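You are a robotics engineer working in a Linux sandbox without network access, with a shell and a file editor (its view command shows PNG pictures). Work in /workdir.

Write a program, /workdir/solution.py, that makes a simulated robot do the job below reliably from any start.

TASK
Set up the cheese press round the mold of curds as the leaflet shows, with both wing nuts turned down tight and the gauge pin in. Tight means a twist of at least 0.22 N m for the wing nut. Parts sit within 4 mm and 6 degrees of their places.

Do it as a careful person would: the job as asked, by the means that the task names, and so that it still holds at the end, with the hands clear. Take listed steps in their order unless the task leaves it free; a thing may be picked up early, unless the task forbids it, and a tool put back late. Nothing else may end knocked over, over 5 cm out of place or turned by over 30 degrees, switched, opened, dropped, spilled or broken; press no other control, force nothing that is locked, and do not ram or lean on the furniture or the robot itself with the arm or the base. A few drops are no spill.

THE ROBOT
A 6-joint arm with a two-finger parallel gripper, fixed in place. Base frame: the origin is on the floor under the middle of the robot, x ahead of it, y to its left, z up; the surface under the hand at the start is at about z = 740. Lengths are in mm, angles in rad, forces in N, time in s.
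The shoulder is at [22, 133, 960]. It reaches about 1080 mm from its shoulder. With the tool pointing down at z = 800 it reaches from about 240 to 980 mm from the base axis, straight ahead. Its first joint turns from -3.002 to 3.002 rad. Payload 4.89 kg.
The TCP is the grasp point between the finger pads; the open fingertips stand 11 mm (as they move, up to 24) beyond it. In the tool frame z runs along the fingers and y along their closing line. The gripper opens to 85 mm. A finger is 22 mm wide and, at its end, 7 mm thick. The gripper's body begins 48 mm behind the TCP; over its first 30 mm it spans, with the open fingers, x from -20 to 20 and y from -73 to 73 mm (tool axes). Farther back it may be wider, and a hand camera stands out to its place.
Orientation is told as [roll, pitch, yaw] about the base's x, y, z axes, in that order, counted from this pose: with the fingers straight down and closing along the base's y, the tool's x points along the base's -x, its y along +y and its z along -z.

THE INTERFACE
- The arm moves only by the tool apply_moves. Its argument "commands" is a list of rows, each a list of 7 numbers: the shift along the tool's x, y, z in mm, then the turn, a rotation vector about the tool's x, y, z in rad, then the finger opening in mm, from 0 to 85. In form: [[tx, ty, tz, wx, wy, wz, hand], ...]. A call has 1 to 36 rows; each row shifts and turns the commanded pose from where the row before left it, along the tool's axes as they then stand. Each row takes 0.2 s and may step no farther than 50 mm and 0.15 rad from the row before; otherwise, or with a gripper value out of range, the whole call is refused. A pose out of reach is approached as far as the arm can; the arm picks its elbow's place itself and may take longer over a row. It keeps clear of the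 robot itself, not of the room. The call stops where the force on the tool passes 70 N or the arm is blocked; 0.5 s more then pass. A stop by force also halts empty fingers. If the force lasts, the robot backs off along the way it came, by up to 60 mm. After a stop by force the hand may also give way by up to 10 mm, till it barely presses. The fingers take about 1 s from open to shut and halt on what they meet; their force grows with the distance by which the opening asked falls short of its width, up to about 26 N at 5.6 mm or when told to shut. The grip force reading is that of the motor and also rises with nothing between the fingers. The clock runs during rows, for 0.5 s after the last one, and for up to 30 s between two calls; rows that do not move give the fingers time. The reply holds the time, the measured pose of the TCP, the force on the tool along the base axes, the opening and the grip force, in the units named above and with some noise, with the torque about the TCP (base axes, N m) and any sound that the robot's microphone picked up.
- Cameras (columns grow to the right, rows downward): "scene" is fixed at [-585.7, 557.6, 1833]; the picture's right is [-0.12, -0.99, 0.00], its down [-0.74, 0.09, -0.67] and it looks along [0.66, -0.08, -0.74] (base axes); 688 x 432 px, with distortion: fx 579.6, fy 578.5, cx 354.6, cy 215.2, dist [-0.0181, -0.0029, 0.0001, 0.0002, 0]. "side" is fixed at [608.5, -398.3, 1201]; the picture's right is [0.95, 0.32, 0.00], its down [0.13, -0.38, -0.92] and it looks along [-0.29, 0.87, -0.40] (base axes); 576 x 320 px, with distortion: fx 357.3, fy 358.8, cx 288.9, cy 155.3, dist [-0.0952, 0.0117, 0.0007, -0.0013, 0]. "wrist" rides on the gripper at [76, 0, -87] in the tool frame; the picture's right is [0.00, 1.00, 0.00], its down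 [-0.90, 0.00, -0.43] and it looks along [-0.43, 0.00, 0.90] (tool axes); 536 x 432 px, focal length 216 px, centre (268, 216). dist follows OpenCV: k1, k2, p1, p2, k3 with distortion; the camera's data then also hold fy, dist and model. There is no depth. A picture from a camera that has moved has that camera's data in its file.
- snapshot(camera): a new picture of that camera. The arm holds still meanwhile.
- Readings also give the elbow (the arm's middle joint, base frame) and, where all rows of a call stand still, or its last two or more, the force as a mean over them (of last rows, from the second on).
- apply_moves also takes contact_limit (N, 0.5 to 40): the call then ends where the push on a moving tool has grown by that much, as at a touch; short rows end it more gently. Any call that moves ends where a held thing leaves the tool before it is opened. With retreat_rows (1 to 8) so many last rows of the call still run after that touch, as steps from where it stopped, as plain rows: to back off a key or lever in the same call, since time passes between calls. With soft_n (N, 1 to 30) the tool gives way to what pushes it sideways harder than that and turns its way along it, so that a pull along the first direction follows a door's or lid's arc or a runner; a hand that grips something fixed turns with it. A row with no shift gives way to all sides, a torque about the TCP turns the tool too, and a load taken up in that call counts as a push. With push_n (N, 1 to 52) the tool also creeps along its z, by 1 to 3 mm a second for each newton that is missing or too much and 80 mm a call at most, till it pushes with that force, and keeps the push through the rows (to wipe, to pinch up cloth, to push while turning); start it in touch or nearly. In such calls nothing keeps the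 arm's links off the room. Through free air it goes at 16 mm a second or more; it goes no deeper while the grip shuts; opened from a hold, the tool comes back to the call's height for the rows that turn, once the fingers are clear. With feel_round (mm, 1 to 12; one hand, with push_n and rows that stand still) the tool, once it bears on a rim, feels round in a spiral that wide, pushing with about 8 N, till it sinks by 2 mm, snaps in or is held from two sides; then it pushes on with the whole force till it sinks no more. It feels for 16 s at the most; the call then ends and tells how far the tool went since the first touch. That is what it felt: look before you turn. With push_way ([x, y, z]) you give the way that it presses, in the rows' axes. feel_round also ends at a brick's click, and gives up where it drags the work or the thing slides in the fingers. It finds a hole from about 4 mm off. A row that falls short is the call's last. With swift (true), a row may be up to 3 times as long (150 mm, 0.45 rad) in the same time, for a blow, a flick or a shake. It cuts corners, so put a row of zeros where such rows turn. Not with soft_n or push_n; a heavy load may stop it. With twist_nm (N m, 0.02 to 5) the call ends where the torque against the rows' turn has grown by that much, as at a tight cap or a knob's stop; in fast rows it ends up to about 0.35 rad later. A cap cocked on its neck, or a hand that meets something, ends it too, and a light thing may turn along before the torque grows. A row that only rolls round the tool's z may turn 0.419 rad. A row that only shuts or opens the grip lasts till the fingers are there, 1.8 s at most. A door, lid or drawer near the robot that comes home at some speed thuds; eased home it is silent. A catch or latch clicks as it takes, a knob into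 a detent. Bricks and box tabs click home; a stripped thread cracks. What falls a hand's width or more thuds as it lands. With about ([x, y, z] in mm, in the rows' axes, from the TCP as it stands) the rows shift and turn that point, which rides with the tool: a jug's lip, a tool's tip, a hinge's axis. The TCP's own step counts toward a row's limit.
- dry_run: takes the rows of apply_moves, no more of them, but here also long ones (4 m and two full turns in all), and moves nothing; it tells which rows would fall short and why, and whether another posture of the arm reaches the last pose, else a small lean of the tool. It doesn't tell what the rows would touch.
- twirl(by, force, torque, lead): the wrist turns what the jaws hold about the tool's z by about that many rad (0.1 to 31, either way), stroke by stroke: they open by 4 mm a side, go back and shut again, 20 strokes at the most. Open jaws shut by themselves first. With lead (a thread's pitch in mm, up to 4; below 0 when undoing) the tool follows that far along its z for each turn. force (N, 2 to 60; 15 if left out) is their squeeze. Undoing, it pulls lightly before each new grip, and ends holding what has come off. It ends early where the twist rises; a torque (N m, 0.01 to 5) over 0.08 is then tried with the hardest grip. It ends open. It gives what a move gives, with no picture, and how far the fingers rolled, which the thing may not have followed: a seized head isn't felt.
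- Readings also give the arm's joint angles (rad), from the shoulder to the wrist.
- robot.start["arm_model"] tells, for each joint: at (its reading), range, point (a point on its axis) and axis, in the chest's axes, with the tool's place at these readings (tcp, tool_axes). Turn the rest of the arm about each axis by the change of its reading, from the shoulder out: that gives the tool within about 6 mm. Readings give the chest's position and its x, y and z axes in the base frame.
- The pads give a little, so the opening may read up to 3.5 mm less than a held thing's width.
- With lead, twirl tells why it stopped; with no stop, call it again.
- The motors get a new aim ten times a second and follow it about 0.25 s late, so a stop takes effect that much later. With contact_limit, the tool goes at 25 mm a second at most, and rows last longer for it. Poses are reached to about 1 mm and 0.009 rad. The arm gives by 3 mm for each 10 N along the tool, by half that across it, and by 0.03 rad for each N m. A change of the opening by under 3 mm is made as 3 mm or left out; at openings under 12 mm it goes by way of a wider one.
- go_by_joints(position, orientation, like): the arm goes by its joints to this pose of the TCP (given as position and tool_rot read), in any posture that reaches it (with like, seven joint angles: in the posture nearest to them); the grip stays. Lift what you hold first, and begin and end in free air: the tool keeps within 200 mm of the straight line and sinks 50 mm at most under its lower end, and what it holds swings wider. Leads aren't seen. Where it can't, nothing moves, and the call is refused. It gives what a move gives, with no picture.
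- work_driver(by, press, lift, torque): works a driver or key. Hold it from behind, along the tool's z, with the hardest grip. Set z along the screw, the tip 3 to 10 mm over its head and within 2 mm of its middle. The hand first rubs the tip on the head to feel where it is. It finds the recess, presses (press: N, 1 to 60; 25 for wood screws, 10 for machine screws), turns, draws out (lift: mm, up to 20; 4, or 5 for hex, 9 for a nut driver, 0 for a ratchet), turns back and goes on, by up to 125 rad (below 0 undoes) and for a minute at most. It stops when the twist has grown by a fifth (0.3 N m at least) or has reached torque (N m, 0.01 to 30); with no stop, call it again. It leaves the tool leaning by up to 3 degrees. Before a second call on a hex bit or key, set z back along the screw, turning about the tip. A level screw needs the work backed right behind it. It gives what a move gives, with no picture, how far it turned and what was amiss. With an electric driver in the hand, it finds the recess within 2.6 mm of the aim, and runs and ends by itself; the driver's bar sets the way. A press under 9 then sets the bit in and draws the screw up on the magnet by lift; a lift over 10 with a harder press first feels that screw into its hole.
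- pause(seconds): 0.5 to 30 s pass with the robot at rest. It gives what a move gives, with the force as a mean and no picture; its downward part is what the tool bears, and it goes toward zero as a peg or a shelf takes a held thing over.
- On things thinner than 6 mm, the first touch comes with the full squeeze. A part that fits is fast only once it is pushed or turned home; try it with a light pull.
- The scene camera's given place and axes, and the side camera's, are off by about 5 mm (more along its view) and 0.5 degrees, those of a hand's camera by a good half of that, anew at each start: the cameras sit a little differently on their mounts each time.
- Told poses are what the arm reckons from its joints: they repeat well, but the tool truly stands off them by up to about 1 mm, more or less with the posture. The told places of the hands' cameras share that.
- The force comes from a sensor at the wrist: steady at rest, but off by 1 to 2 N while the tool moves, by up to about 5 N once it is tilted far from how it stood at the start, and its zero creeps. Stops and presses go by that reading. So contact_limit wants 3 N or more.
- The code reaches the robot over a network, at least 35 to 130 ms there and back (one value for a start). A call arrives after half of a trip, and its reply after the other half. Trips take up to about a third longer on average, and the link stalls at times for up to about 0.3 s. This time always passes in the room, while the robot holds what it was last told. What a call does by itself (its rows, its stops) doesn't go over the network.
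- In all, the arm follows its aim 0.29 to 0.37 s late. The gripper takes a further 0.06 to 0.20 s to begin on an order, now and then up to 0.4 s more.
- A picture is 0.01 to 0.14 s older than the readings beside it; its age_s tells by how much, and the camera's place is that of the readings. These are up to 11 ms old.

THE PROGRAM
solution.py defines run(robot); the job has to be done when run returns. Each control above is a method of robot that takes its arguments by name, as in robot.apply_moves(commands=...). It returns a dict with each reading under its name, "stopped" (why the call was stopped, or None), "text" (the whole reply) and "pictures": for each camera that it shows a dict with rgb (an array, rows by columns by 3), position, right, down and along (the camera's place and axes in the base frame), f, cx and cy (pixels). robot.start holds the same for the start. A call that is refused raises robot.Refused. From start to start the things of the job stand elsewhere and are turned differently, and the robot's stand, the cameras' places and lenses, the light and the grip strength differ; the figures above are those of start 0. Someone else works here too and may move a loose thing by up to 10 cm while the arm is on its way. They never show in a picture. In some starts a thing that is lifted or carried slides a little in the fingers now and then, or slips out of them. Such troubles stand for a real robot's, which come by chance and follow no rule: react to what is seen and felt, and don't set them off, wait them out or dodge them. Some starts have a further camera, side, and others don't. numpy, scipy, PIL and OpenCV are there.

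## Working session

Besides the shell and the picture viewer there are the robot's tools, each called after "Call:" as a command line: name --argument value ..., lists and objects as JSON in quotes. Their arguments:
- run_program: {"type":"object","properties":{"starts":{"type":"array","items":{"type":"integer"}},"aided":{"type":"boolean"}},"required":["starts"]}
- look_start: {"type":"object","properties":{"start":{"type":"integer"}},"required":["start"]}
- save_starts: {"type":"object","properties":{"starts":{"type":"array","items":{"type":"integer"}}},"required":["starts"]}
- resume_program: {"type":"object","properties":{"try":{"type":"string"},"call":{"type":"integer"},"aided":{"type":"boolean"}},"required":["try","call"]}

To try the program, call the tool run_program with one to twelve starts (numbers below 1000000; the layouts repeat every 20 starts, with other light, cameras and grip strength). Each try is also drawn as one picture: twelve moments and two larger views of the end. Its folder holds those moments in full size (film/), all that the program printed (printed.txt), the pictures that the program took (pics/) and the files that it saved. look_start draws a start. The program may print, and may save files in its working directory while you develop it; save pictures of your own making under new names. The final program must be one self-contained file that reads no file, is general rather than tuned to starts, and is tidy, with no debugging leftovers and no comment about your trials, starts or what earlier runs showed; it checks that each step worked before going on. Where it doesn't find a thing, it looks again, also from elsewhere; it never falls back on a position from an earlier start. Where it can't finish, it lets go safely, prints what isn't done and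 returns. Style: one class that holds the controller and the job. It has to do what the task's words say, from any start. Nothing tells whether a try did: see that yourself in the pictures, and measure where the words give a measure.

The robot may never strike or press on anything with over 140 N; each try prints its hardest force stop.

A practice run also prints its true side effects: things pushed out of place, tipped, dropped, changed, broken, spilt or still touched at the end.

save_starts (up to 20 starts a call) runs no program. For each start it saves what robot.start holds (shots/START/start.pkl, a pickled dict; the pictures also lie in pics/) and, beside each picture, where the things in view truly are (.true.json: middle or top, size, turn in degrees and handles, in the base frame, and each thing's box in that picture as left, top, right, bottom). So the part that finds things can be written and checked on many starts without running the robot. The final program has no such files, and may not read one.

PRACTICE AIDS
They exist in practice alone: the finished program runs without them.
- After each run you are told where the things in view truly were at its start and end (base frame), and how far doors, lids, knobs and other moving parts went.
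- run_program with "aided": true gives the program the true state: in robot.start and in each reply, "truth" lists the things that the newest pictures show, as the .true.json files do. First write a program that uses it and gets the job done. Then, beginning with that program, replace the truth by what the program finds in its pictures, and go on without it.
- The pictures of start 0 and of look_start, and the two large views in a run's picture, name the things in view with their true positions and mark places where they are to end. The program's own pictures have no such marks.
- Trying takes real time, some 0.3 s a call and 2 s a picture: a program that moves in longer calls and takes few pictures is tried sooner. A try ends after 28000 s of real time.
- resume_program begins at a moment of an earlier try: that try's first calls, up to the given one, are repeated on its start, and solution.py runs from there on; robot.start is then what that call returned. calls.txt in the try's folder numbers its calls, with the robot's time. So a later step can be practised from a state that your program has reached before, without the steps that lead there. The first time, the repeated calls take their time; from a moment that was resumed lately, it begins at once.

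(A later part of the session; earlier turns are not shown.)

```bash
cd /workdir; cat src/3_vision.py
```

```text
# ---------------------------------------------------------------------------- vision

FREE = (30, 30, 30, 1, 1, 1)              # slacks for fitting: any pose nearby,
LEVEL = (30, 30, 0.01, 1e-5, 1e-5, 1)     # one that keeps its height and lean,
LYING = (30, 30, 0.3, 0.3, 1e-5, 1)       # or one that may also roll about the first axis


def find_edges(rgb):
    """Places, normals' angles and weights of a picture's sharp edges; soft shadows are left out."""
    fine, wide = cv2.GaussianBlur(rgb, (0, 0), 0.6), cv2.GaussianBlur(rgb, (0, 0), 2.5)
    gx, gy, wx, wy = (cv2.Scharr(im, -1, dx, 1 - dx, scale=1 / 32) for im in (fine, wide) for dx in (1, 0))
    xx, yy, xy = (gx * gx).mean(2), (gy * gy).mean(2), (gx * gy).mean(2)
    angle = 0.5 * np.arctan2(2 * xy, xx - yy)
    size = np.sqrt(0.5 * (xx + yy + np.hypot(xx - yy, 2 * xy)))
    c, s = np.cos(angle), np.sin(angle)
    slope = np.sqrt(((wx * c[..., None] + wy * s[..., None]) ** 2).mean(2))
    rows, cols = np.indices(size.shape, np.float32)
    ahead, behind = (cv2.remap(size, cols + k * c, rows + k * s, cv2.INTER_CUBIC) for k in (1, -1))
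    floor = np.percentile(size[:250], 25)
    strength = (size - slope - 0.5 * floor) / (wide.mean(2) + 25)
    keep = (size >= ahead) & (size > behind) & (strength > 0.005)
    offset = 0.5 * (ahead - behind)[keep] / (2 * size - ahead - behind)[keep]
    places = np.c_[cols[keep] + offset * c[keep], rows[keep] + offset * s[keep]]
    return places, angle[keep], np.clip(strength[keep] / 0.025, 0, 1)


def make_view(picture, camera, blockers=()):
    """A picture made ready for fitting; blockers are (solids, pose) of things in the way."""
    rgb = np.asarray(picture["rgb"], np.float32)
    places, angles, weights = find_edges(rgb)
    doubled = np.c_[np.cos(2 * angles), np.sin(2 * angles)]
    field = np.zeros((*rgb.shape[:2], 2), np.float32)
    cols, rows = np.clip(places.round().astype(int), 0, (rgb.shape[1] - 1, rgb.shape[0] - 1)).T
    field[rows, cols] = doubled * weights[:, None]
    return SimpleNamespace(
        rgb=cv2.GaussianBlur(rgb, (0, 0), 0.8), camera=camera, blockers=list(blockers), picture=picture,
        focal=np.array([picture["f"], picture.get("fy", picture["f"])]), dist=picture.get("dist"),
        centre=np.array([picture["cx"], picture["cy"]]) - 0.5, size=np.array(rgb.shape[1::-1]),
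        places=places, doubled=doubled, weights=weights, field=field, blurred={},
        tree=cKDTree(np.c_[places, 2.0 * doubled]))


def behind(view, blockers, keep=2):
    """The same view with other things in the way; the first two, the hand and its load, stay."""
    return SimpleNamespace(**{**vars(view), "blockers": view.blockers[:keep] + blockers})


def told_camera(picture):
    return pose(picture["position"], np.c_[picture["right"], picture["down"], picture["along"]])


def project(view, points):
    """Pixels of points in the base frame; far outside the picture for those behind the camera."""
    local = (points - view.camera[:3, 3]) @ view.camera[:3, :3]
    flat = local[..., :2] / np.maximum(local[..., 2:], 1e-3)
    if view.dist is not None:
        r2 = np.minimum((flat * flat).sum(-1, keepdims=True), 1.5)
        flat = flat * (1 + view.dist[0] * r2 + view.dist[1] * r2 * r2)
    return flat * view.focal + view.centre


def in_picture(view, pixels, margin=3):
    inside = (pixels > margin) & (pixels < view.size - 1 - margin)
    return inside[..., 0] & inside[..., 1]


def visible(view, points):
    """Which points lie in the picture with no known thing before them."""
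    seen = in_picture(view, project(view, points))
    seen[seen] = ~hidden(view.blockers, points[seen], view.camera[:3, 3])
    return seen


def look_up(image, pixels):
    """The image's values at the nearest pixels."""
    cols = np.clip(pixels[..., 0] + 0.5, 0, image.shape[1] - 1).astype(np.intp)
    rows = np.clip(pixels[..., 1] + 0.5, 0, image.shape[0] - 1).astype(np.intp)
    return image[rows, cols]


def edge_field(view, blur):
    """Near edges, a vector of up to unit length at twice the angle of their normal."""
    if blur not in view.blurred:
        field = cv2.GaussianBlur(view.field, (0, 0), blur) * np.float32(2.6 * blur)
        view.blurred[blur] = field / np.maximum(1, np.linalg.norm(field, axis=2, keepdims=True))
    return view.blurred[blur]


def outline(part, frame, view):
    """The part's edges that this view should show: points, pixels and normals in the picture."""
    eye = carry(inverse(frame), view.camera[:3, 3])
    edges = [part.edges]
    for solid in part.solids:
        if solid.planes is None and solid.high - solid.low > 5:
            ratio = solid.outer / flat_distance(eye, (solid.x, 0))
            for side in (1, -1) if ratio < 0.9 else ():
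                angle = heading(eye - solid.x * X) + side * np.arccos(ratio)
                foot = solid.x * X + solid.outer * bearing(angle)
                edges.append(line(foot + solid.low * Z, foot + solid.high * Z, part.step))
    edges = np.vstack(edges)
    edges = edges[~hidden([(part.solids, np.eye(4))], edges[:, :3], eye)]
    points = carry(frame, edges[:, :3])
    pixels = project(view, points)
    along = project(view, points + 0.1 * edges[:, 3:] @ frame[:3, :3].T) - pixels
    length = np.linalg.norm(along, axis=1) * np.linalg.norm(points - view.camera[:3, 3], axis=1)
    keep = visible(view, points) & (length > 0.03 * view.focal[0])
    return points[keep], pixels[keep], unit(along[keep, ::-1] * (-1, 1))


def double_angle(normals):
    return np.c_[normals[:, 0] ** 2 - normals[:, 1] ** 2, 2 * normals[:, 0] * normals[:, 1]]


def match(view, pixels, normals, reach):
    """For each point of an outline, how far off the nearest like edge is and how well it agrees."""
    doubled = double_angle(normals)
    _, index = view.tree.query(np.c_[pixels, 2.0 * doubled])
    offset = view.places[index] - pixels
    across = (offset * normals).sum(1)
    aside = np.maximum((offset * offset).sum(1) - across ** 2 - 0.6, 0)
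    parallel = np.clip((view.doubled[index] * doubled).sum(1), 0, 1) ** 2
    return across, view.weights[index] * parallel * np.exp(-0.5 * (across ** 2 + 0.5 * aside) / reach ** 2)


def agreement(part, frame, views, reach=0.8):
    """The share of the part's outline that the pictures show, from 0 to 1."""
    found = [match(view, *outline(part, frame, view)[1:], reach)[1] for view in views]
    found = np.concatenate(found)
    return found.sum() / (len(found) + 8)


def equations(view, frame, points, normals, reach):
    """Weighted rates of an outline's pixels by its part's shift and turn, and how far they are off."""
    pixels = project(view, points)
    across, weight = match(view, pixels, normals, reach)
    rate = 10 * np.stack([((project(view, points + 0.1 * step) - pixels) * normals).sum(1)
                          for step in np.eye(3)], axis=1)
    root = np.sqrt(weight)
    return np.c_[rate, np.cross(points - frame[:3, 3], rate)] * root[:, None], across * root


def nudged(frame, step):
    return pose(frame[:3, 3] + step[:3], turn(step[3:]) @ frame[:3, :3])


def fit(part, frame, views, slack=FREE, axes=np.eye(3), reaches=(2.5, 1.7, 1.2, 0.9, 0.7)):
    """Moves a pose until the part's outline lies on the edges.

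    slack tells how far the pose may well be off, along and about the given axes.
    """
    spread = np.kron(np.eye(2), axes)
    stiffness = spread @ np.diag(1 / np.square(slack)) @ spread.T
    first = frame
    for reach in reaches:
        outlines, seen_at = [(view, *outline(part, frame, view)) for view in views], frame
        for _ in range(2):
            normal = stiffness + np.diag([0.02, 0.02, 0.02, 4, 4, 4])
            pull = stiffness @ np.r_[first[:3, 3] - frame[:3, 3], rotvec(first @ inverse(frame))]
            for view, points, _, normals in outlines:
                rate, off = equations(view, frame, carry(frame @ inverse(seen_at), points), normals, reach)
                normal, pull = normal + rate.T @ rate, pull + rate.T @ off
            frame = nudged(frame, np.linalg.solve(normal, pull))
    return frame


def sweep(part, frame, views, shifts, blur, count=60):
    """A rough agreement of the part with the pictures, for each of many shifts of its pose."""
    total, weight = np.zeros(len(shifts)), 0.0
    for view in views:
        points, _, normals = outline(part, frame, view)
        if len(points) >= 8:
            pick = np.linspace(0, len(points) - 1, min(count, len(points))).astype(int)
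            field = look_up(edge_field(view, blur), project(view, points[pick] + shifts[:, None]))
            total += (field * double_angle(normals[pick])).sum(2).mean(1) * len(points)
            weight += len(points)
    return total / (weight + 8)


def grid(reach, step):
    """Level shifts within a circle."""
    x, y = np.mgrid[-(reach // step):reach // step + 1, -(reach // step):reach // step + 1] * step
    inside = np.hypot(x, y) <= reach
    return np.c_[x[inside], y[inside], np.zeros(inside.sum())]


def chart(middle, half, step=2.0):
    """The cells of a level map: its middle's pose and its half lengths along that pose's x and y."""
    y, x = np.mgrid[-half[1]:half[1] + 1:step, -half[0]:half[0] + 1:step]
    return SimpleNamespace(cells=carry(middle, np.dstack([x, y, 0 * x])), axes=middle[:3, :3], step=step)


def mapped(views, area, z, measure):
    """The mean of what measure(view, cells) tells of a map's cells at heights z; near views count more."""
    cells = area.cells * (1, 1, 0) + np.multiply.outer(z, Z)
    total, count = 0.0, 0.1
    for view in views:
        weight = (250 / np.linalg.norm(cells - view.camera[:3, 3], axis=2)) ** 2
        weight *= visible(view, cells.reshape(-1, 3)).reshape(weight.shape)
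        total, count = total + weight * measure(view, cells), count + weight
    return total / count


def edge_directions(view, cells):
    """The edges at a map's cells, as complex numbers at twice the angle of their normals on the map."""
    pixels = project(view, cells)
    field = look_up(edge_field(view, 1.2), pixels) @ (1, 1j)
    normals = np.dstack([np.cos(np.angle(field) / 2), np.sin(np.angle(field) / 2)])
    dy, dx = ((rate * normals).sum(2) for rate in np.gradient(pixels, axis=(0, 1)))
    return abs(field) * np.exp(2j * np.arctan2(dy, dx))


def stripes(view, cells):
    """How plainly the picture is finely striped at a map's cells."""
    grey = np.log(view.rgb.mean(2) + 20)
    light, dark = (cv2.morphologyEx(grey, way, np.ones((7, 7))) for way in (cv2.MORPH_CLOSE, cv2.MORPH_OPEN))
    return look_up(light - dark, project(view, cells)).clip(0, 0.6)


def oddness(view, cells):
    """How far the colour at each of a map's cells differs from that on all four sides of it."""
    colour = np.log(look_up(view.rgb, project(view, cells)) + 20)
    around = cv2.blur(colour, (4, 4))
    return np.min([np.linalg.norm(colour - np.roll(around, by, axis), axis=2)
                   for by in (10, -10) for axis in (0, 1)], axis=0).clip(0, 0.7)


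def peaks(score, apart, count):
    """Rows and columns of the highest peaks that lie so many cells apart."""
    tops = np.argwhere(score >= cv2.dilate(score, np.ones((2 * apart + 1,) * 2)))
    return sorted(map(tuple, tops), key=lambda top: -score[top])[:count]


def likely_matches(field, area, points, weights, yaws, count):
    """The level poses at which a pattern of points suits a map best; weights(yaw) are the points' own."""
    half, scores = int(np.linalg.norm(points, axis=1).max() / area.step) + 2, []
    layers = [cv2.GaussianBlur(part(field).astype(np.float32), (0, 0), 1.0) for part in (np.real, np.imag)]
    for yaw in yaws:
        cols, rows = (points @ turn(yaw * Z).T / area.step + half + 0.5).astype(int).T[:2]
        kernel = np.zeros((2 * half + 1, 2 * half + 1), np.complex64)
        np.add.at(kernel, (rows, cols), weights(yaw))
        scores.append(sum(cv2.filter2D(layer, -1, part(kernel).copy(), borderType=cv2.BORDER_CONSTANT)
                          for layer, part in zip(layers, (np.real, np.imag))))
    best = np.argmax(scores, axis=0)
    return [pose(area.cells[top] * (1, 1, 0), turn(yaws[best[top]] * Z) @ area.axes)
            for top in peaks(np.max(scores, axis=0), 8, count)]


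def likely_poses(kind, views, area, floor, count=3):
    """Upright poses on a floor at which a large part's telltale edges seem to show."""
    part, z = PARTS[kind], floor + RESTING[kind][0][2, 3]
    edges = part.edges[abs(part.edges[:, 2] - TELLTALE[kind]) < 2.5]
    normals = -double_angle(edges[:, 3:]) @ (1, 1j)
    yaws = [0.0] if part.solids[0].planes is None else np.arange(0, np.pi, min(0.05, 6 / part.radius))
    field = mapped(views, area, z + TELLTALE[kind], edge_directions)
    return [shifted(frame, z * Z) for frame in likely_matches(
        field, area, edges[:, :3], lambda yaw: normals * np.exp(2j * yaw), yaws, count)]


def lying_spring(views, place):
    """Where a spring may lie near a place on a floor: its coils make a striped patch."""
    area, points = chart(pose(place), (32, 32), 1.0), chart(pose(), (13, 21), 0.5).cells.reshape(-1, 3)
    inside = (abs(points) < (9, 16.5, 1)).all(1)
    field = mapped(views, area, place[2] + 8.5, stripes)
    frame = likely_matches(field, area, points, lambda _: inside - inside.mean(), np.arange(0, np.pi, 0.05), 1)[0]
    return shifted(frame, place[2] * Z) @ resting(8.5, 90)[0]


def likely_places(views, area, z):
    """Small spots that stand out from what is round them; those in a quiet neighbourhood come first."""
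    odd = mapped(views, area, z, oddness)
    spot, around = (cv2.GaussianBlur(odd, (0, 0), size / area.step) for size in (6, 25))
    tops = [top for top in peaks(spot - around, 4, 30) if spot[top] > around[top] + 0.07]
    return [area.cells[top] * (1, 1, 0) + z[top] * Z for top in sorted(tops, key=lambda top: 2 * around[top] - spot[top])]


def evidence(part, frame, views):
    """By how much, in mm a view, the outline that shows outweighs that which is missing."""
    found = np.concatenate([match(view, *outline(part, frame, view)[1:], 0.8)[1] for view in views])
    return (found - 0.3).sum() * part.step / len(views)


def cross_evidence(part, frame, views):
    """The evidence apart from each view's main direction; a straight edge of something else gives none."""
    total = 0.0
    for view in views:
        _, pixels, normals = outline(part, frame, view)
        found, doubled = match(view, pixels, normals, 0.8)[1], double_angle(normals)
        total += (found - 0.3)[doubled @ unit(found @ doubled) < 0.5].sum()
    return total * part.step / len(views)


def is_red(frame, views):
    """Whether a bar is red rather than of plain wood."""
    points = carry(frame, np.linspace(-80 * X, 80 * X, 8))
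    red, green, _ = sum(look_up(view.rgb, project(view, points[visible(view, points)])).sum(0) for view in views)
    return red > 1.55 * green


def best_pose(part, guesses, views, shifts):
    """The pose that suits the views best, starting from guesses that may be off by the shifts."""
    rough = []
    for guess in guesses:
        scores = sweep(part, guess, views, shifts, 1.3, 50)
        rough.append((scores.max(), shifted(guess, shifts[scores.argmax()])))
    rough[1:] = sorted(rough[1:], key=lambda item: -item[0])[:1 + min(3, len(rough) // 8)]
    fits = [fit(part, frame, views, (10, 10, 3, 0.3, 0.3, 1)) for _, frame in rough]
    return max(fits, key=lambda frame: evidence(part, frame, views))


def correct(views, change):
    for view in views:
        view.camera = view.camera @ change


def calibrate_roughly(views):
    """Shifts the views' camera to where the open finger pads look as they do."""
    shifts = np.vstack([grid(12, 1.0) + z * Z for z in np.arange(-21, 22, 1.5)])
    scores = sum(sweep(PADS, view.tool, [behind(view, [], 0)], -shifts @ view.camera[:3, :3].T, 1.3) for view in views)
    correct(views, pose(shifts[scores.argmax()]))


def calibrate(views, thing):
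    """Fits the views' camera to the open finger pads and to a level thing of known height.

    That thing's place is fitted along with it.
    """
    for reach in np.repeat((4, 3, 2, 1.4, 1, 0.7), 3):
        normal, pull = np.diag([0.02, 0.02, 0.02, 100, 100, 100, 0.02, 0.02, 1e6, 1e12, 1e12, 100]), np.zeros(12)
        for view in views:
            for seen_in, part, frame, weight, loose in ((view, thing.part, thing.pose, 1, 1),
                                                        (behind(view, [], 0), PADS, view.tool, 4, 0)):
                points, _, normals = outline(part, frame, seen_in)
                rate, off = equations(view, frame, points, normals, reach)
                axes, lever = view.camera[:3, :3], frame[:3, 3] - view.camera[:3, 3]
                row = np.c_[-rate[:, :3] @ axes, -(rate[:, 3:] + np.cross(lever, rate[:, :3])) @ axes, loose * rate]
                normal, pull = normal + weight * row.T @ row, pull + weight * row.T @ off
        step = np.linalg.solve(normal, pull)
        correct(views, nudged(np.eye(4), step[:6]))
        thing.pose = nudged(thing.pose, step[6:])
```

```bash
cd /workdir; cat src/4_arm.py src/5_control.py
```

```text
# ---------------------------------------------------------------------------- the arm

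SMALLEST = np.r_[1, 1, 1, np.radians([0.5, 0.5, 0.5])]      # the arm's smallest shifts and turns
STANDOFF = 40.0     # from this far the hand has a last look at what it is about to take
HOVER = 26.0        # and from this high above it at the place where that is to go


def arm_pose(arm, joints):
    """The tool's pose at these joint angles, with a point on each joint's axis and the axes."""
    frame, points, axes = arm.chest, [], []
    for point, axis, change in zip(arm.points, arm.axes, joints - arm.at):
        points.append(carry(frame, point))
        axes.append(frame[:3, :3] @ axis)
        rotation = turn(axis * change)
        frame = frame @ pose(point - rotation @ point, rotation)
    return frame @ arm.tool, np.array(points), np.array(axes)


def arm_joints(arm, tool, near):
    """Joint angles close to the given ones that bring the tool to a pose, or None."""
    joints = np.array(near, float)
    for _ in range(30):
        reached, points, axes = arm_pose(arm, joints)
        rotation = cv2.Rodrigues(tool[:3, :3] @ reached[:3, :3].T)[0].ravel()
        miss = np.r_[(tool[:3, 3] - reached[:3, 3]) / 400, rotation]
        if abs(miss).max() < 1e-3:
            return joints
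        rates = np.c_[np.cross(axes, reached[:3, 3] - points) / 400, axes].T
        step = np.linalg.solve(rates.T @ rates + 1e-4 * np.eye(6), rates.T @ miss)
        joints += step / max(1, abs(step).max() / 0.4)
    return None


def arm_balls(arm, joints):
    """Middles and radii of balls that cover the forearm and the wrist."""
    _, points, axes = arm_pose(arm, joints)
    links = [(points[2], points[3] - 120 * axes[2], 42), (points[3] + 160 * axes[3], points[4], 46),
             (points[4], points[5] - 100 * axes[5], 46), (points[5] - 140 * axes[5], points[5], 46)]
    along = np.linspace(0, 1, 9)[:, None]
    return (np.vstack([a + along * (b - a) for a, b, _ in links]),
            np.repeat([radius for _, _, radius in links], len(along)))


def tool_axes(yaw, pitch=0.0, roll=0.0):
    return turn(yaw * Z) @ turn(pitch * Y) @ turn(roll * X) @ DOWN


def poses_between(start, goal, step=40.0, long_way=False):
    """Poses along a straight move, in steps that one row may take."""
    lean = rotvec(swing(start[:3, 2], goal[:3, 2]))
    twist = rotvec((turn(lean) @ start[:3, :3]).T @ goal[:3, :3])[2]
    twist -= 2 * np.pi * np.sign(twist) * long_way
    shift = goal[:3, 3] - start[:3, 3]
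    count = int(np.ceil(max(np.linalg.norm(shift) / step, np.hypot(np.linalg.norm(lean), twist) / 0.14, 1)))
    return [pose(start[:3, 3] + t * shift, turn(t * lean) @ start[:3, :3] @ turn(t * twist * Z))
            for t in np.arange(1, count + 1) / count]


class Setback(Exception):
    """A step went wrong."""



# ---------------------------------------------------------------------------- the controller and the job

class CheesePress:
    """Drives the robot through the leaflet's steps."""

    def __init__(self, robot):
        self.robot, self.reading = robot, robot.start
        model = robot.start["arm_model"]
        self.turning = [i for i, axis in enumerate(model["axis"]) if any(axis)]
        at, limits, points, axes = (np.array(model[key], float)[self.turning]
                                    for key in ("at", "range", "point", "axis"))
        self.arm = SimpleNamespace(
            at=at, limits=limits, points=points, axes=unit(axes),
            chest=pose(robot.start["chest position"], np.transpose(robot.start["chest axes"])),
            tool=pose(model["tcp"], Rotation.from_matrix(np.transpose(model["tool_axes"])).as_matrix()))
        self.opening = 85.0             # as last asked for
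        self.table = 740.0              # the height of the table's top
        self.base = self.mat = None
        self.things = []                # all that is known to stand about
        self.held = self.grip = None    # the thing in the fingers, and its pose in the tool frame
        self.width = 0.0                # the opening that was read on taking it
        self.failed = []                # tool poses of grasps that didn't work
        self.vantages = [(0, 0), (70, 70), (70, -70)]
        self.mount = inverse(self.tool()) @ told_camera(robot.start["pictures"]["wrist"])
        self.mount_error = np.eye(4)

    # ------------------------------------------------------------------------ moving

    def tool(self):
        roll, pitch, yaw = self.reading["tool_rot"]
        return pose(self.reading["position"], tool_axes(yaw, pitch, roll))

    def joints(self):
        return np.array(self.reading["joint angles"], float)[self.turning]

    def force(self):
        return np.array(self.reading.get("mean force", self.reading["ft_force"]))

    def send(self, poses, rest=0, **options):
        """Runs through poses, then stands still for some rows; tells why the call stopped, if it did."""
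        rows, last = [], self.tool()
        for target in poses:
            step = inverse(last) @ target
            rows.append(np.r_[step[:3, 3], rotvec(step), self.opening].round(6).tolist())
            last = target
        rows += [[0.0] * 6 + [float(self.opening)]] * rest
        for first in range(0, len(rows), 36):
            self.reading = self.robot.apply_moves(commands=rows[first:first + 36], **options)
            stop = self.reading["stopped"] or next((key for key in self.reading if "out of reach" in key), None)
            if stop:
                return stop
        return None

    def follow(self, poses):
        """Runs through poses in free air and comes to rest."""
        stop = self.send(poses, rest=1)
        if stop:
            raise Setback(stop)

    def glide(self, goal, step=40.0, **options):
        """A straight move."""
        return self.send(poses_between(self.tool(), goal, step), **options)

    def shift(self, by, step=40.0, **options):
        return self.glide(shifted(self.tool(), by), step, **options)

    def align(self, goal):
        """A short straight move that ends as near its goal as the arm's smallest steps allow."""
        self.follow(poses_between(self.tool(), goal))
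        miss = np.r_[goal[:3, 3] - self.tool()[:3, 3], rotvec(goal @ inverse(self.tool()))]
        steps = np.round(0.9 * miss / SMALLEST)
        if steps.any():
            self.glide(nudged(self.tool(), steps * SMALLEST))

    def feel(self, by, step=1.0, limit=4.0):
        """A slow move that ends at a touch; tells whether it did."""
        return bool(self.shift(by, step, contact_limit=limit))

    def roll(self, angle, lead=0.0, step=0.4, **options):
        """Lets the fingers move, then rolls the tool about its z, following a thread of this lead."""
        return self.send([self.tool() @ pose(lead * part / (2 * np.pi) * Z, turn(part * Z))
                          for part in np.linspace(0, angle, 2 + int(abs(angle) / step))], **options)

    def set_fingers(self, opening):
        self.opening = float(np.clip(opening, 0, 85))
        self.send([], rest=1)

    def holding(self):
        return self.reading["grip_width"] > self.opening + 1.5

    # ------------------------------------------------------------------------ keeping clear

    def obstacles(self, *ignore):
        """Points on all the things that the arm has to keep off."""
        return np.vstack([[(0, 0, -1e4)]] + [
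            carry(thing.pose, thing.part.skin) for thing in self.others(self.held, *ignore)])

    def others(self, *ignore):
        return [thing for thing in self.things if not any(thing is other for other in ignore)]

    def mat_edge(self):
        """Points just under the mat's upper edge."""
        return carry(self.mat.pose, rims(self.mat.part.solids[0], 3.0, [-1.0])[:, :3])

    def floor(self, points):
        """The height of the board, the mat or the table under each point."""
        height = np.full(len(points), self.table)
        for thing in (self.mat, self.base):
            local = carry(inverse(thing.pose), points) * (1, 1, 0) - 5 * Z
            height[distance_to(thing.part.solids[:1], local) < 1.0] = thing.pose[2, 3]
        return height

    def headroom(self, tool, opening):
        """How far the hand is above the floor under it."""
        points = carry(tool, hand(round(opening)).skin)
        return (points[:, 2] - self.floor(points)).min()

    def clearance(self, tool, opening, points, grip=None):
        """The narrowest gap between the points and the hand, with its load if a grip is given."""
        near = carry(inverse(tool), points[np.linalg.norm(points - tool[:3, 3], axis=1) < 210])
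        gaps = distance_to(hand(round(opening)).solids, near)
        if grip is not None:
            gaps = np.minimum(gaps, distance_to(self.held.part.solids, carry(inverse(grip), near)))
        return gaps.min(initial=60.0)

    def arm_is_free(self, joints, points, margin=12.0):
        """Whether joint angles are within their limits and keep the arm's links off everything."""
        if not self.within_limits(joints):
            return False
        middles, radii = arm_balls(self.arm, joints)
        lowest = (middles[:, 2] - radii).min() - margin
        high = points[points[:, 2] > lowest]
        return lowest > self.table + MAT and not (len(high) and (cKDTree(high).query(middles)[0] < radii + margin).any())

    def within_limits(self, joints, margin=0.02):
        """Also keeps the wrist from lining up, and the elbow from folding it into the robot's body."""
        return joints is not None and bool(
            ((joints > self.arm.limits[:, 0] + margin) & (joints < self.arm.limits[:, 1] - margin)).all()
            and abs(np.sin(joints[4])) > 0.25 and joints[2] < 2.72 - 2 * margin)

    def posture(self, tool):
        """The joint angles for a pose, elbow up as at the start, or None where it is out of reach."""
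        joints = self.arm.at.copy()
        start = arm_pose(self.arm, joints)[0]
        joints[0] += heading(tool[:3, 3]) - heading(start[:3, 3])
        start = arm_pose(self.arm, joints)[0]
        level = pose(tool[:3, 3], swing(start[:3, 2], tool[:3, 2]) @ start[:3, :3])
        for stage in poses_between(start, level, 300)[2::3] + [level]:
            joints = arm_joints(self.arm, stage, joints)
            if joints is None:
                return None
        joints[5] = (joints[5] + rotvec(inverse(level) @ tool)[2] + np.pi) % (2 * np.pi) - np.pi
        return joints if self.within_limits(joints, 0.1) else None

    def way_to(self, goal, margin=16.0):
        """Poses of a free way to a goal: up, across and down, at the end of the arm's reach on a slant."""
        start, points = self.tool(), self.obstacles()
        openings = {round(self.reading["grip_width"])} | (set() if self.held else {round(self.opening)})

        def gap(tool):
            return min(self.clearance(tool, opening, points, self.grip) for opening in openings)

        def free(way):
            joints = self.joints()
            for before, tool in zip([start] + way, way):
                joints = arm_joints(self.arm, tool, joints)
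                upright = min(flat_distance(tool[:3, 3], end[:3, 3]) for end in (start, goal)) < 1
                if (not self.arm_is_free(joints, points, 6.0) or gap(tool) < (least if upright else margin)
                        or gap(shifted(tool, (before - tool)[:3, 3] / 2)) < least):
                    return False
            return True

        least = min(5.0, gap(start) - 1.5, gap(goal) - 1.5)
        for slant, height, long_way in product((0, 0.7), (125, 190, 260, 310, 370), (False, True)):
            over = [shifted(end, max(0, self.table + height - end[2, 3])
                            * (Z - slant * bearing(heading(end[:3, 3])) * (np.hypot(*end[:2, 3]) > 750)))
                    for end in (start, goal)]
            way = poses_between(*over, long_way=long_way)
            if over[0][2, 3] > start[2, 3]:
                way = poses_between(start, over[0]) + [over[0]] + way
            if over[1][2, 3] > goal[2, 3]:
                way = way + [over[1]] + poses_between(over[1], goal)
            if free(way):
                return way
        return None

    def travel(self, goal):
        """Goes through free air to a pose and comes to rest there."""
        way = self.way_to(goal)
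        if way is None:
            raise Setback("no free way for the arm")
        self.follow(way)

    # ------------------------------------------------------------------------ looking

    def snap(self, camera="wrist"):
        return self.robot.snapshot(camera=camera)["pictures"][camera]

    def view(self, picture=None):
        """A calibrated view of the hand camera, with the tool's pose at that moment."""
        picture = self.snap() if picture is None else picture
        told = told_camera(picture)
        tool = told @ inverse(self.mount)
        load = (self.held.part.solids, tool @ self.grip) if self.held else ([], tool)
        view = make_view(picture, told @ self.mount_error,
                         [(hand(round(self.reading["grip_width"])).solids[3:], tool), load])
        view.tool = tool
        return view

    def among(self, views, place, *ignore):
        """The views with the known things around a place in the way."""
        near = [(thing.part.solids, thing.pose) for thing in self.others(self.held, *ignore) + [self.mat]
                if flat_distance(thing.pose[:3, 3], place) < thing.part.radius + 110]
        return [behind(view, near) for view in views]

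    def look_at(self, place, spots=((70, 0), (-5, 65), (-5, -65)), lowest=105):
        """Views of a place from above; each spot is where it is to lie along the tool's x and y."""
        if not self.held:
            self.opening = 85.0
        views, points = [], self.obstacles()
        for spot in spots:
            for lift, swerve in product((0, 40, 85, 145), (0, 0.7, -0.7, 1.5, -1.5, 2.3, -2.3)):
                axes = tool_axes(heading(self.base.pose[:3, 1]) + swerve)
                tool = pose(place + (lowest + lift) * Z - axes @ (*spot, 0), axes)
                if (self.clearance(tool, 85, points, self.grip) > 18
                        and self.arm_is_free(self.posture(tool), points) and self.way_to(tool)):
                    self.travel(tool)
                    views.append(self.view())
                    break
        return views
```

```bash
cd /workdir; cat src/6_search.py
```

```text
    # ------------------------------------------------------------------------ getting one's bearings

    def spot(self, kind, views, area, floor):
        """The base or the mat as it best suits the views of an area."""
        fits = [fit(PARTS[kind], frame, views, LEVEL, reaches=(4, 3, 2, 1.4, 1))
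                for frame in likely_poses(kind, views, area, floor)]
        return max((self.judged(kind, facing_away(frame), views) for frame in fits), key=lambda thing: thing.seen)

    def find_base(self):
        """Finds the base roughly: in the scene camera's picture, or else from above."""
        self.shift(max(0, self.table + 350 - self.tool()[2, 3]) * Z)
        high, area = self.tool(), chart(pose(), (1100, 1100), 4.0)
        for angle in (None, 0, 0.6, -0.6, 1.2, -1.2):
            if angle is not None:
                self.travel(pose(axes=turn(angle * Z)) @ high)
            picture = self.snap("scene" if angle is None else "wrist")
            self.base = self.spot("base", [make_view(picture, told_camera(picture))], area, self.table + MAT)
            if self.base.sure:
                self.things = [self.base]
                return
        raise Setback("the base is nowhere to be seen")

    def calibrate_camera(self):
        """Finds the base exactly, and on it the hand camera's true pose; returns the views taken."""
        pictures, mounts, away = [], [], heading(self.base.pose[:3, 1])
        self.opening = 85.0
        for yaw, pitch in ((1.5, 0), (-1.5, 0), (0, -0.4), (0, 0.35)):
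            self.travel(pose(carry(self.base.pose, (0, -70, 282)), tool_axes(away + yaw, pitch)))
            pictures.append(self.snap())
            mounts.append(inverse(self.tool()) @ told_camera(pictures[-1]))
        mount = np.mean(mounts, axis=0)
        self.mount = pose(mount[:3, 3], Rotation.from_matrix(mount[:3, :3]).as_matrix())
        self.mount_error = np.eye(4)
        views = [self.view(picture) for picture in pictures]
        calibrate_roughly(views)
        self.base.pose = self.spot("base", views, chart(self.base.pose, (280, 240), 3.0), self.table + MAT).pose
        calibrate(views, self.base)
        if min(agreement(self.base.part, self.base.pose, [view]) for view in views) < 0.5:
            raise Setback("the hand camera's pictures of the base don't agree")
        self.touch_board()
        calibrate(views, self.base)
        self.mount_error = inverse(told_camera(pictures[0])) @ views[0].camera
        return views

    def touch_board(self):
        """Feels how high the base's top is."""
        self.opening = 20.0
        self.travel(pose(carry(self.base.pose, (0, 0, 50)), tool_axes(heading(self.base.pose[:3, 1]))))
        touched = self.feel(-45 * Z)
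        top = self.tool()[2, 3] - fingertip(20)
        self.shift(40 * Z)
        if not touched:
            raise Setback("the base's top can't be felt")
        self.base.pose[2, 3], self.table = top, top - BOARD - MAT

    def survey(self, views):
        """Finds the mat and all the parts."""
        mat = self.spot("mat", views, chart(self.base.pose, (560, 320), 4.0), self.table)
        if not mat.sure:
            raise Setback("the mat is nowhere to be seen")
        self.mat, frame = mat, mat.pose
        self.things.append(make_thing("leaflet", frame @ pose((-110, 195, -MAT), turn(-0.52 * X))))
        views += self.overview()
        self.mat.pose = fit(self.mat.part, frame, views, LEVEL)
        self.search(LARGE + SMALL, views)

    def overview(self):
        """Views of the whole mat and the table round it, each time from other places."""
        self.vantages = self.vantages[1:] + self.vantages[:1]
        return [view for x in (-330, -170, 20, 220, 400)
                for view in self.look_at(carry(self.mat.pose, (x, -70, 0)), self.vantages[-1:], 235)]

    def follow_base(self):
        """Finds the base anew, with all that is on it; tells whether it has moved."""
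        before = self.base.pose
        views = self.look_at(before[:3, 3], ((-40, 90), (-40, -90)), 300)
        stack, fits = [thing for thing in self.things if thing.step], []
        for frame in likely_poses("base", views, chart(before, (280, 240), 3.0), self.table + MAT):
            frame = facing_away(frame)
            blockers = [(thing.part.solids, frame @ inverse(before) @ thing.pose) for thing in stack]
            masked = [behind(view, blockers) for view in views]
            frame = fit(self.base.part, frame, masked, LEVEL)
            fits.append((agreement(self.base.part, frame, masked), frame))
        seen, frame = max(fits, key=lambda item: item[0])
        if seen < 0.35:
            raise Setback("the base is no longer to be seen")
        for thing in stack + [self.base]:
            thing.pose = frame @ inverse(before) @ thing.pose
        return np.linalg.norm(carry(frame, ROD_X * X) - carry(before, ROD_X * X)) > 3

    # ------------------------------------------------------------------------ finding things

    def known(self, kind):
        return [thing for thing in self.things if thing.kind == kind]

    def missing(self, kinds):
        return [kind for kind in kinds if len(self.known(kind)) < sum(step.kind == kind for step in STEPS)]

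    def unmasked(self, views):
        """The views without what the known things hide."""
        blockers = [(thing.part.solids, thing.pose) for thing in self.others(self.held) + [self.mat]]
        return [behind(view, blockers) for view in views]

    def best_views(self, views, place, count=4):
        """The nearest of the views that show a place, with the known things in the way."""
        probes = place + grid(10, 10)
        views = [view for view in self.among(views, place) if visible(view, probes).mean() > 0.5]
        return sorted(views, key=lambda view: np.linalg.norm(view.camera[:3, 3] - place))[:count]

    def judged(self, kind, frame, views):
        """A thing at a pose, with how well the views bear it out."""
        thing = make_thing(kind, frame)
        thing.seen, thing.evidence = agreement(thing.part, frame, views), evidence(thing.part, frame, views)
        if kind in SMALL + BARS:
            thing.sure = thing.evidence > 34 and cross_evidence(thing.part, frame, views) > 5
        else:
            thing.sure = thing.seen > 0.42
        if kind in BARS:
            thing.sure = thing.sure and thing.seen > 0.55 and is_red(frame, views) == (kind == "top bar")
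        return thing

    def identify(self, kind, views, guess, reach, rests=None):
        """A thing of this kind as it best suits the views, near a level guess of where it rests.

        It is taken to stand or lie squarely on a floor, unless it plainly leans.
        """
        place, part = guess[:3, 3] * (1, 1, 0), PARTS[kind]
        floors = np.unique(self.floor(place + grid(part.radius + 4, part.radius / 2)))
        guesses = [pose(place + floors[-1] * Z, guess[:3, :3]) @ rest for rest in rests or RESTING[kind]]
        frame = best_pose(part, guesses, views, np.vstack([grid(reach, 2.0) + z * Z for z in floors - floors[-1]]))
        free, axis = self.judged(kind, frame, views), frame[:3, 2]
        if abs(axis[2]) > 0.4:
            square, slack = pose((*frame[:2, 3], 0), turn(heading(frame[:3, 0]) * Z)) @ RESTING[kind][0], LEVEL
        else:
            square, slack = pose(frame[:3, 3] * (1, 1, 0), swing(axis, axis * (1, 1, 0)) @ frame[:3, :3]), LYING
            square[2, 3] = -carry(square, part.skin)[:, 2].min()
        squares = [fit(part, shifted(square, z * Z), views, slack, turn(heading(axis) * Z))
                   for z in floors if free.evidence > 10]
        if kind == "spring":
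            squares = [frame for frame in squares if slack is LEVEL] + [
                fit(part, lying_spring(views, place + z * Z), views, (0.3, 0.3, 0.01, 1e-3, 1e-3, 0.01)) for z in floors]
        return max([free] + [self.judged(kind, frame, views) for frame in squares],
                   key=lambda thing: thing.evidence * (0.8 if thing is free else 1))

    def scan_large(self, views, area):
        """Takes note of the missing parts that the views show standing upright in an area."""
        for kind in self.missing(LARGE + ("pin",)):
            found = []
            for guess in likely_poses(kind, self.unmasked(views), area, self.table + MAT, 6):
                near = self.best_views(views, guess[:3, 3] + 8 * Z)
                if len(near) > 1:
                    found.append(self.identify(kind, near, guess, 10, RESTING[kind][:1] * (kind == "pin")))
            found = [thing for thing in found if thing.sure]
            if found:
                self.things.append(max(found, key=lambda thing: thing.evidence))
                if kind == "pin" and not self.known("stand"):
                    self.things.append(make_thing("stand", pose(carry(self.things[-1].pose, -66 * Z))))

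    def leads(self, views, area):
        """Places where the views show something small that isn't known, or not by the time it comes up."""
        z = self.floor(area.cells.reshape(-1, 3)).reshape(area.cells.shape[:2]) + 6
        for place in likely_places(self.unmasked(views), area, z):
            if np.linalg.norm(self.obstacles() - place, axis=1).min() > 9:
                yield place

    def scan(self, views, place):
        """Takes note of the missing parts that close views show around a place."""
        self.scan_large(views, chart(pose(place), (230, 230)))
        for lead in islice(self.leads(views, chart(pose(place, self.mat.pose[:3, :3]), (135, 135), 3.0)), 8):
            near = self.best_views(views, lead)
            if self.missing(SMALL) and len(near) > 1:
                kinds = [kind for kind in SMALL if kind != "pin" or self.missing([kind])]
                best = max((self.identify(kind, near, pose(lead), 8) for kind in kinds),
                           key=lambda thing: thing.evidence)
                self.things += [best] * bool(best.sure)

    def search(self, kinds, views):
        """Follows up an overview with close looks, till no part of these kinds is missing."""
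        area, visited = chart(self.mat.pose @ pose(-40 * Y), (540, 210), 3.0), []
        self.scan_large(views, area)
        for place in self.leads(views, area):
            if not self.missing(kinds):
                return
            if all(flat_distance(place, other) > 25 for other in visited):
                visited.append(place)
                close = self.look_at(place)
                if len(close) > 1:
                    self.scan(close, place)

    def find(self, kind):
        """A part of this kind that is still to be placed, just as it lies now."""
        for _ in range(4):
            if all(thing.step for thing in self.known(kind)):
                self.search([kind], self.overview())
            old = next((thing for thing in self.known(kind) if not thing.step), None)
            if old is None:
                break
            place = old.pose[:3, 3]
            views = self.look_at(place)
            self.things = self.others(old)
            if len(views) > 1:
                near = self.among(views, place)
                guess = pose(place, turn(heading(old.pose[:3, 0]) * Z))
                for thing in (self.identify(kind, near, guess, 6),
                              self.judged(kind, fit(old.part, old.pose, near), near)):
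                    if thing.sure:
                        self.things.append(thing)
                        return thing
                self.scan(views, place)
        raise Setback(f"the {kind} is nowhere to be seen")
```

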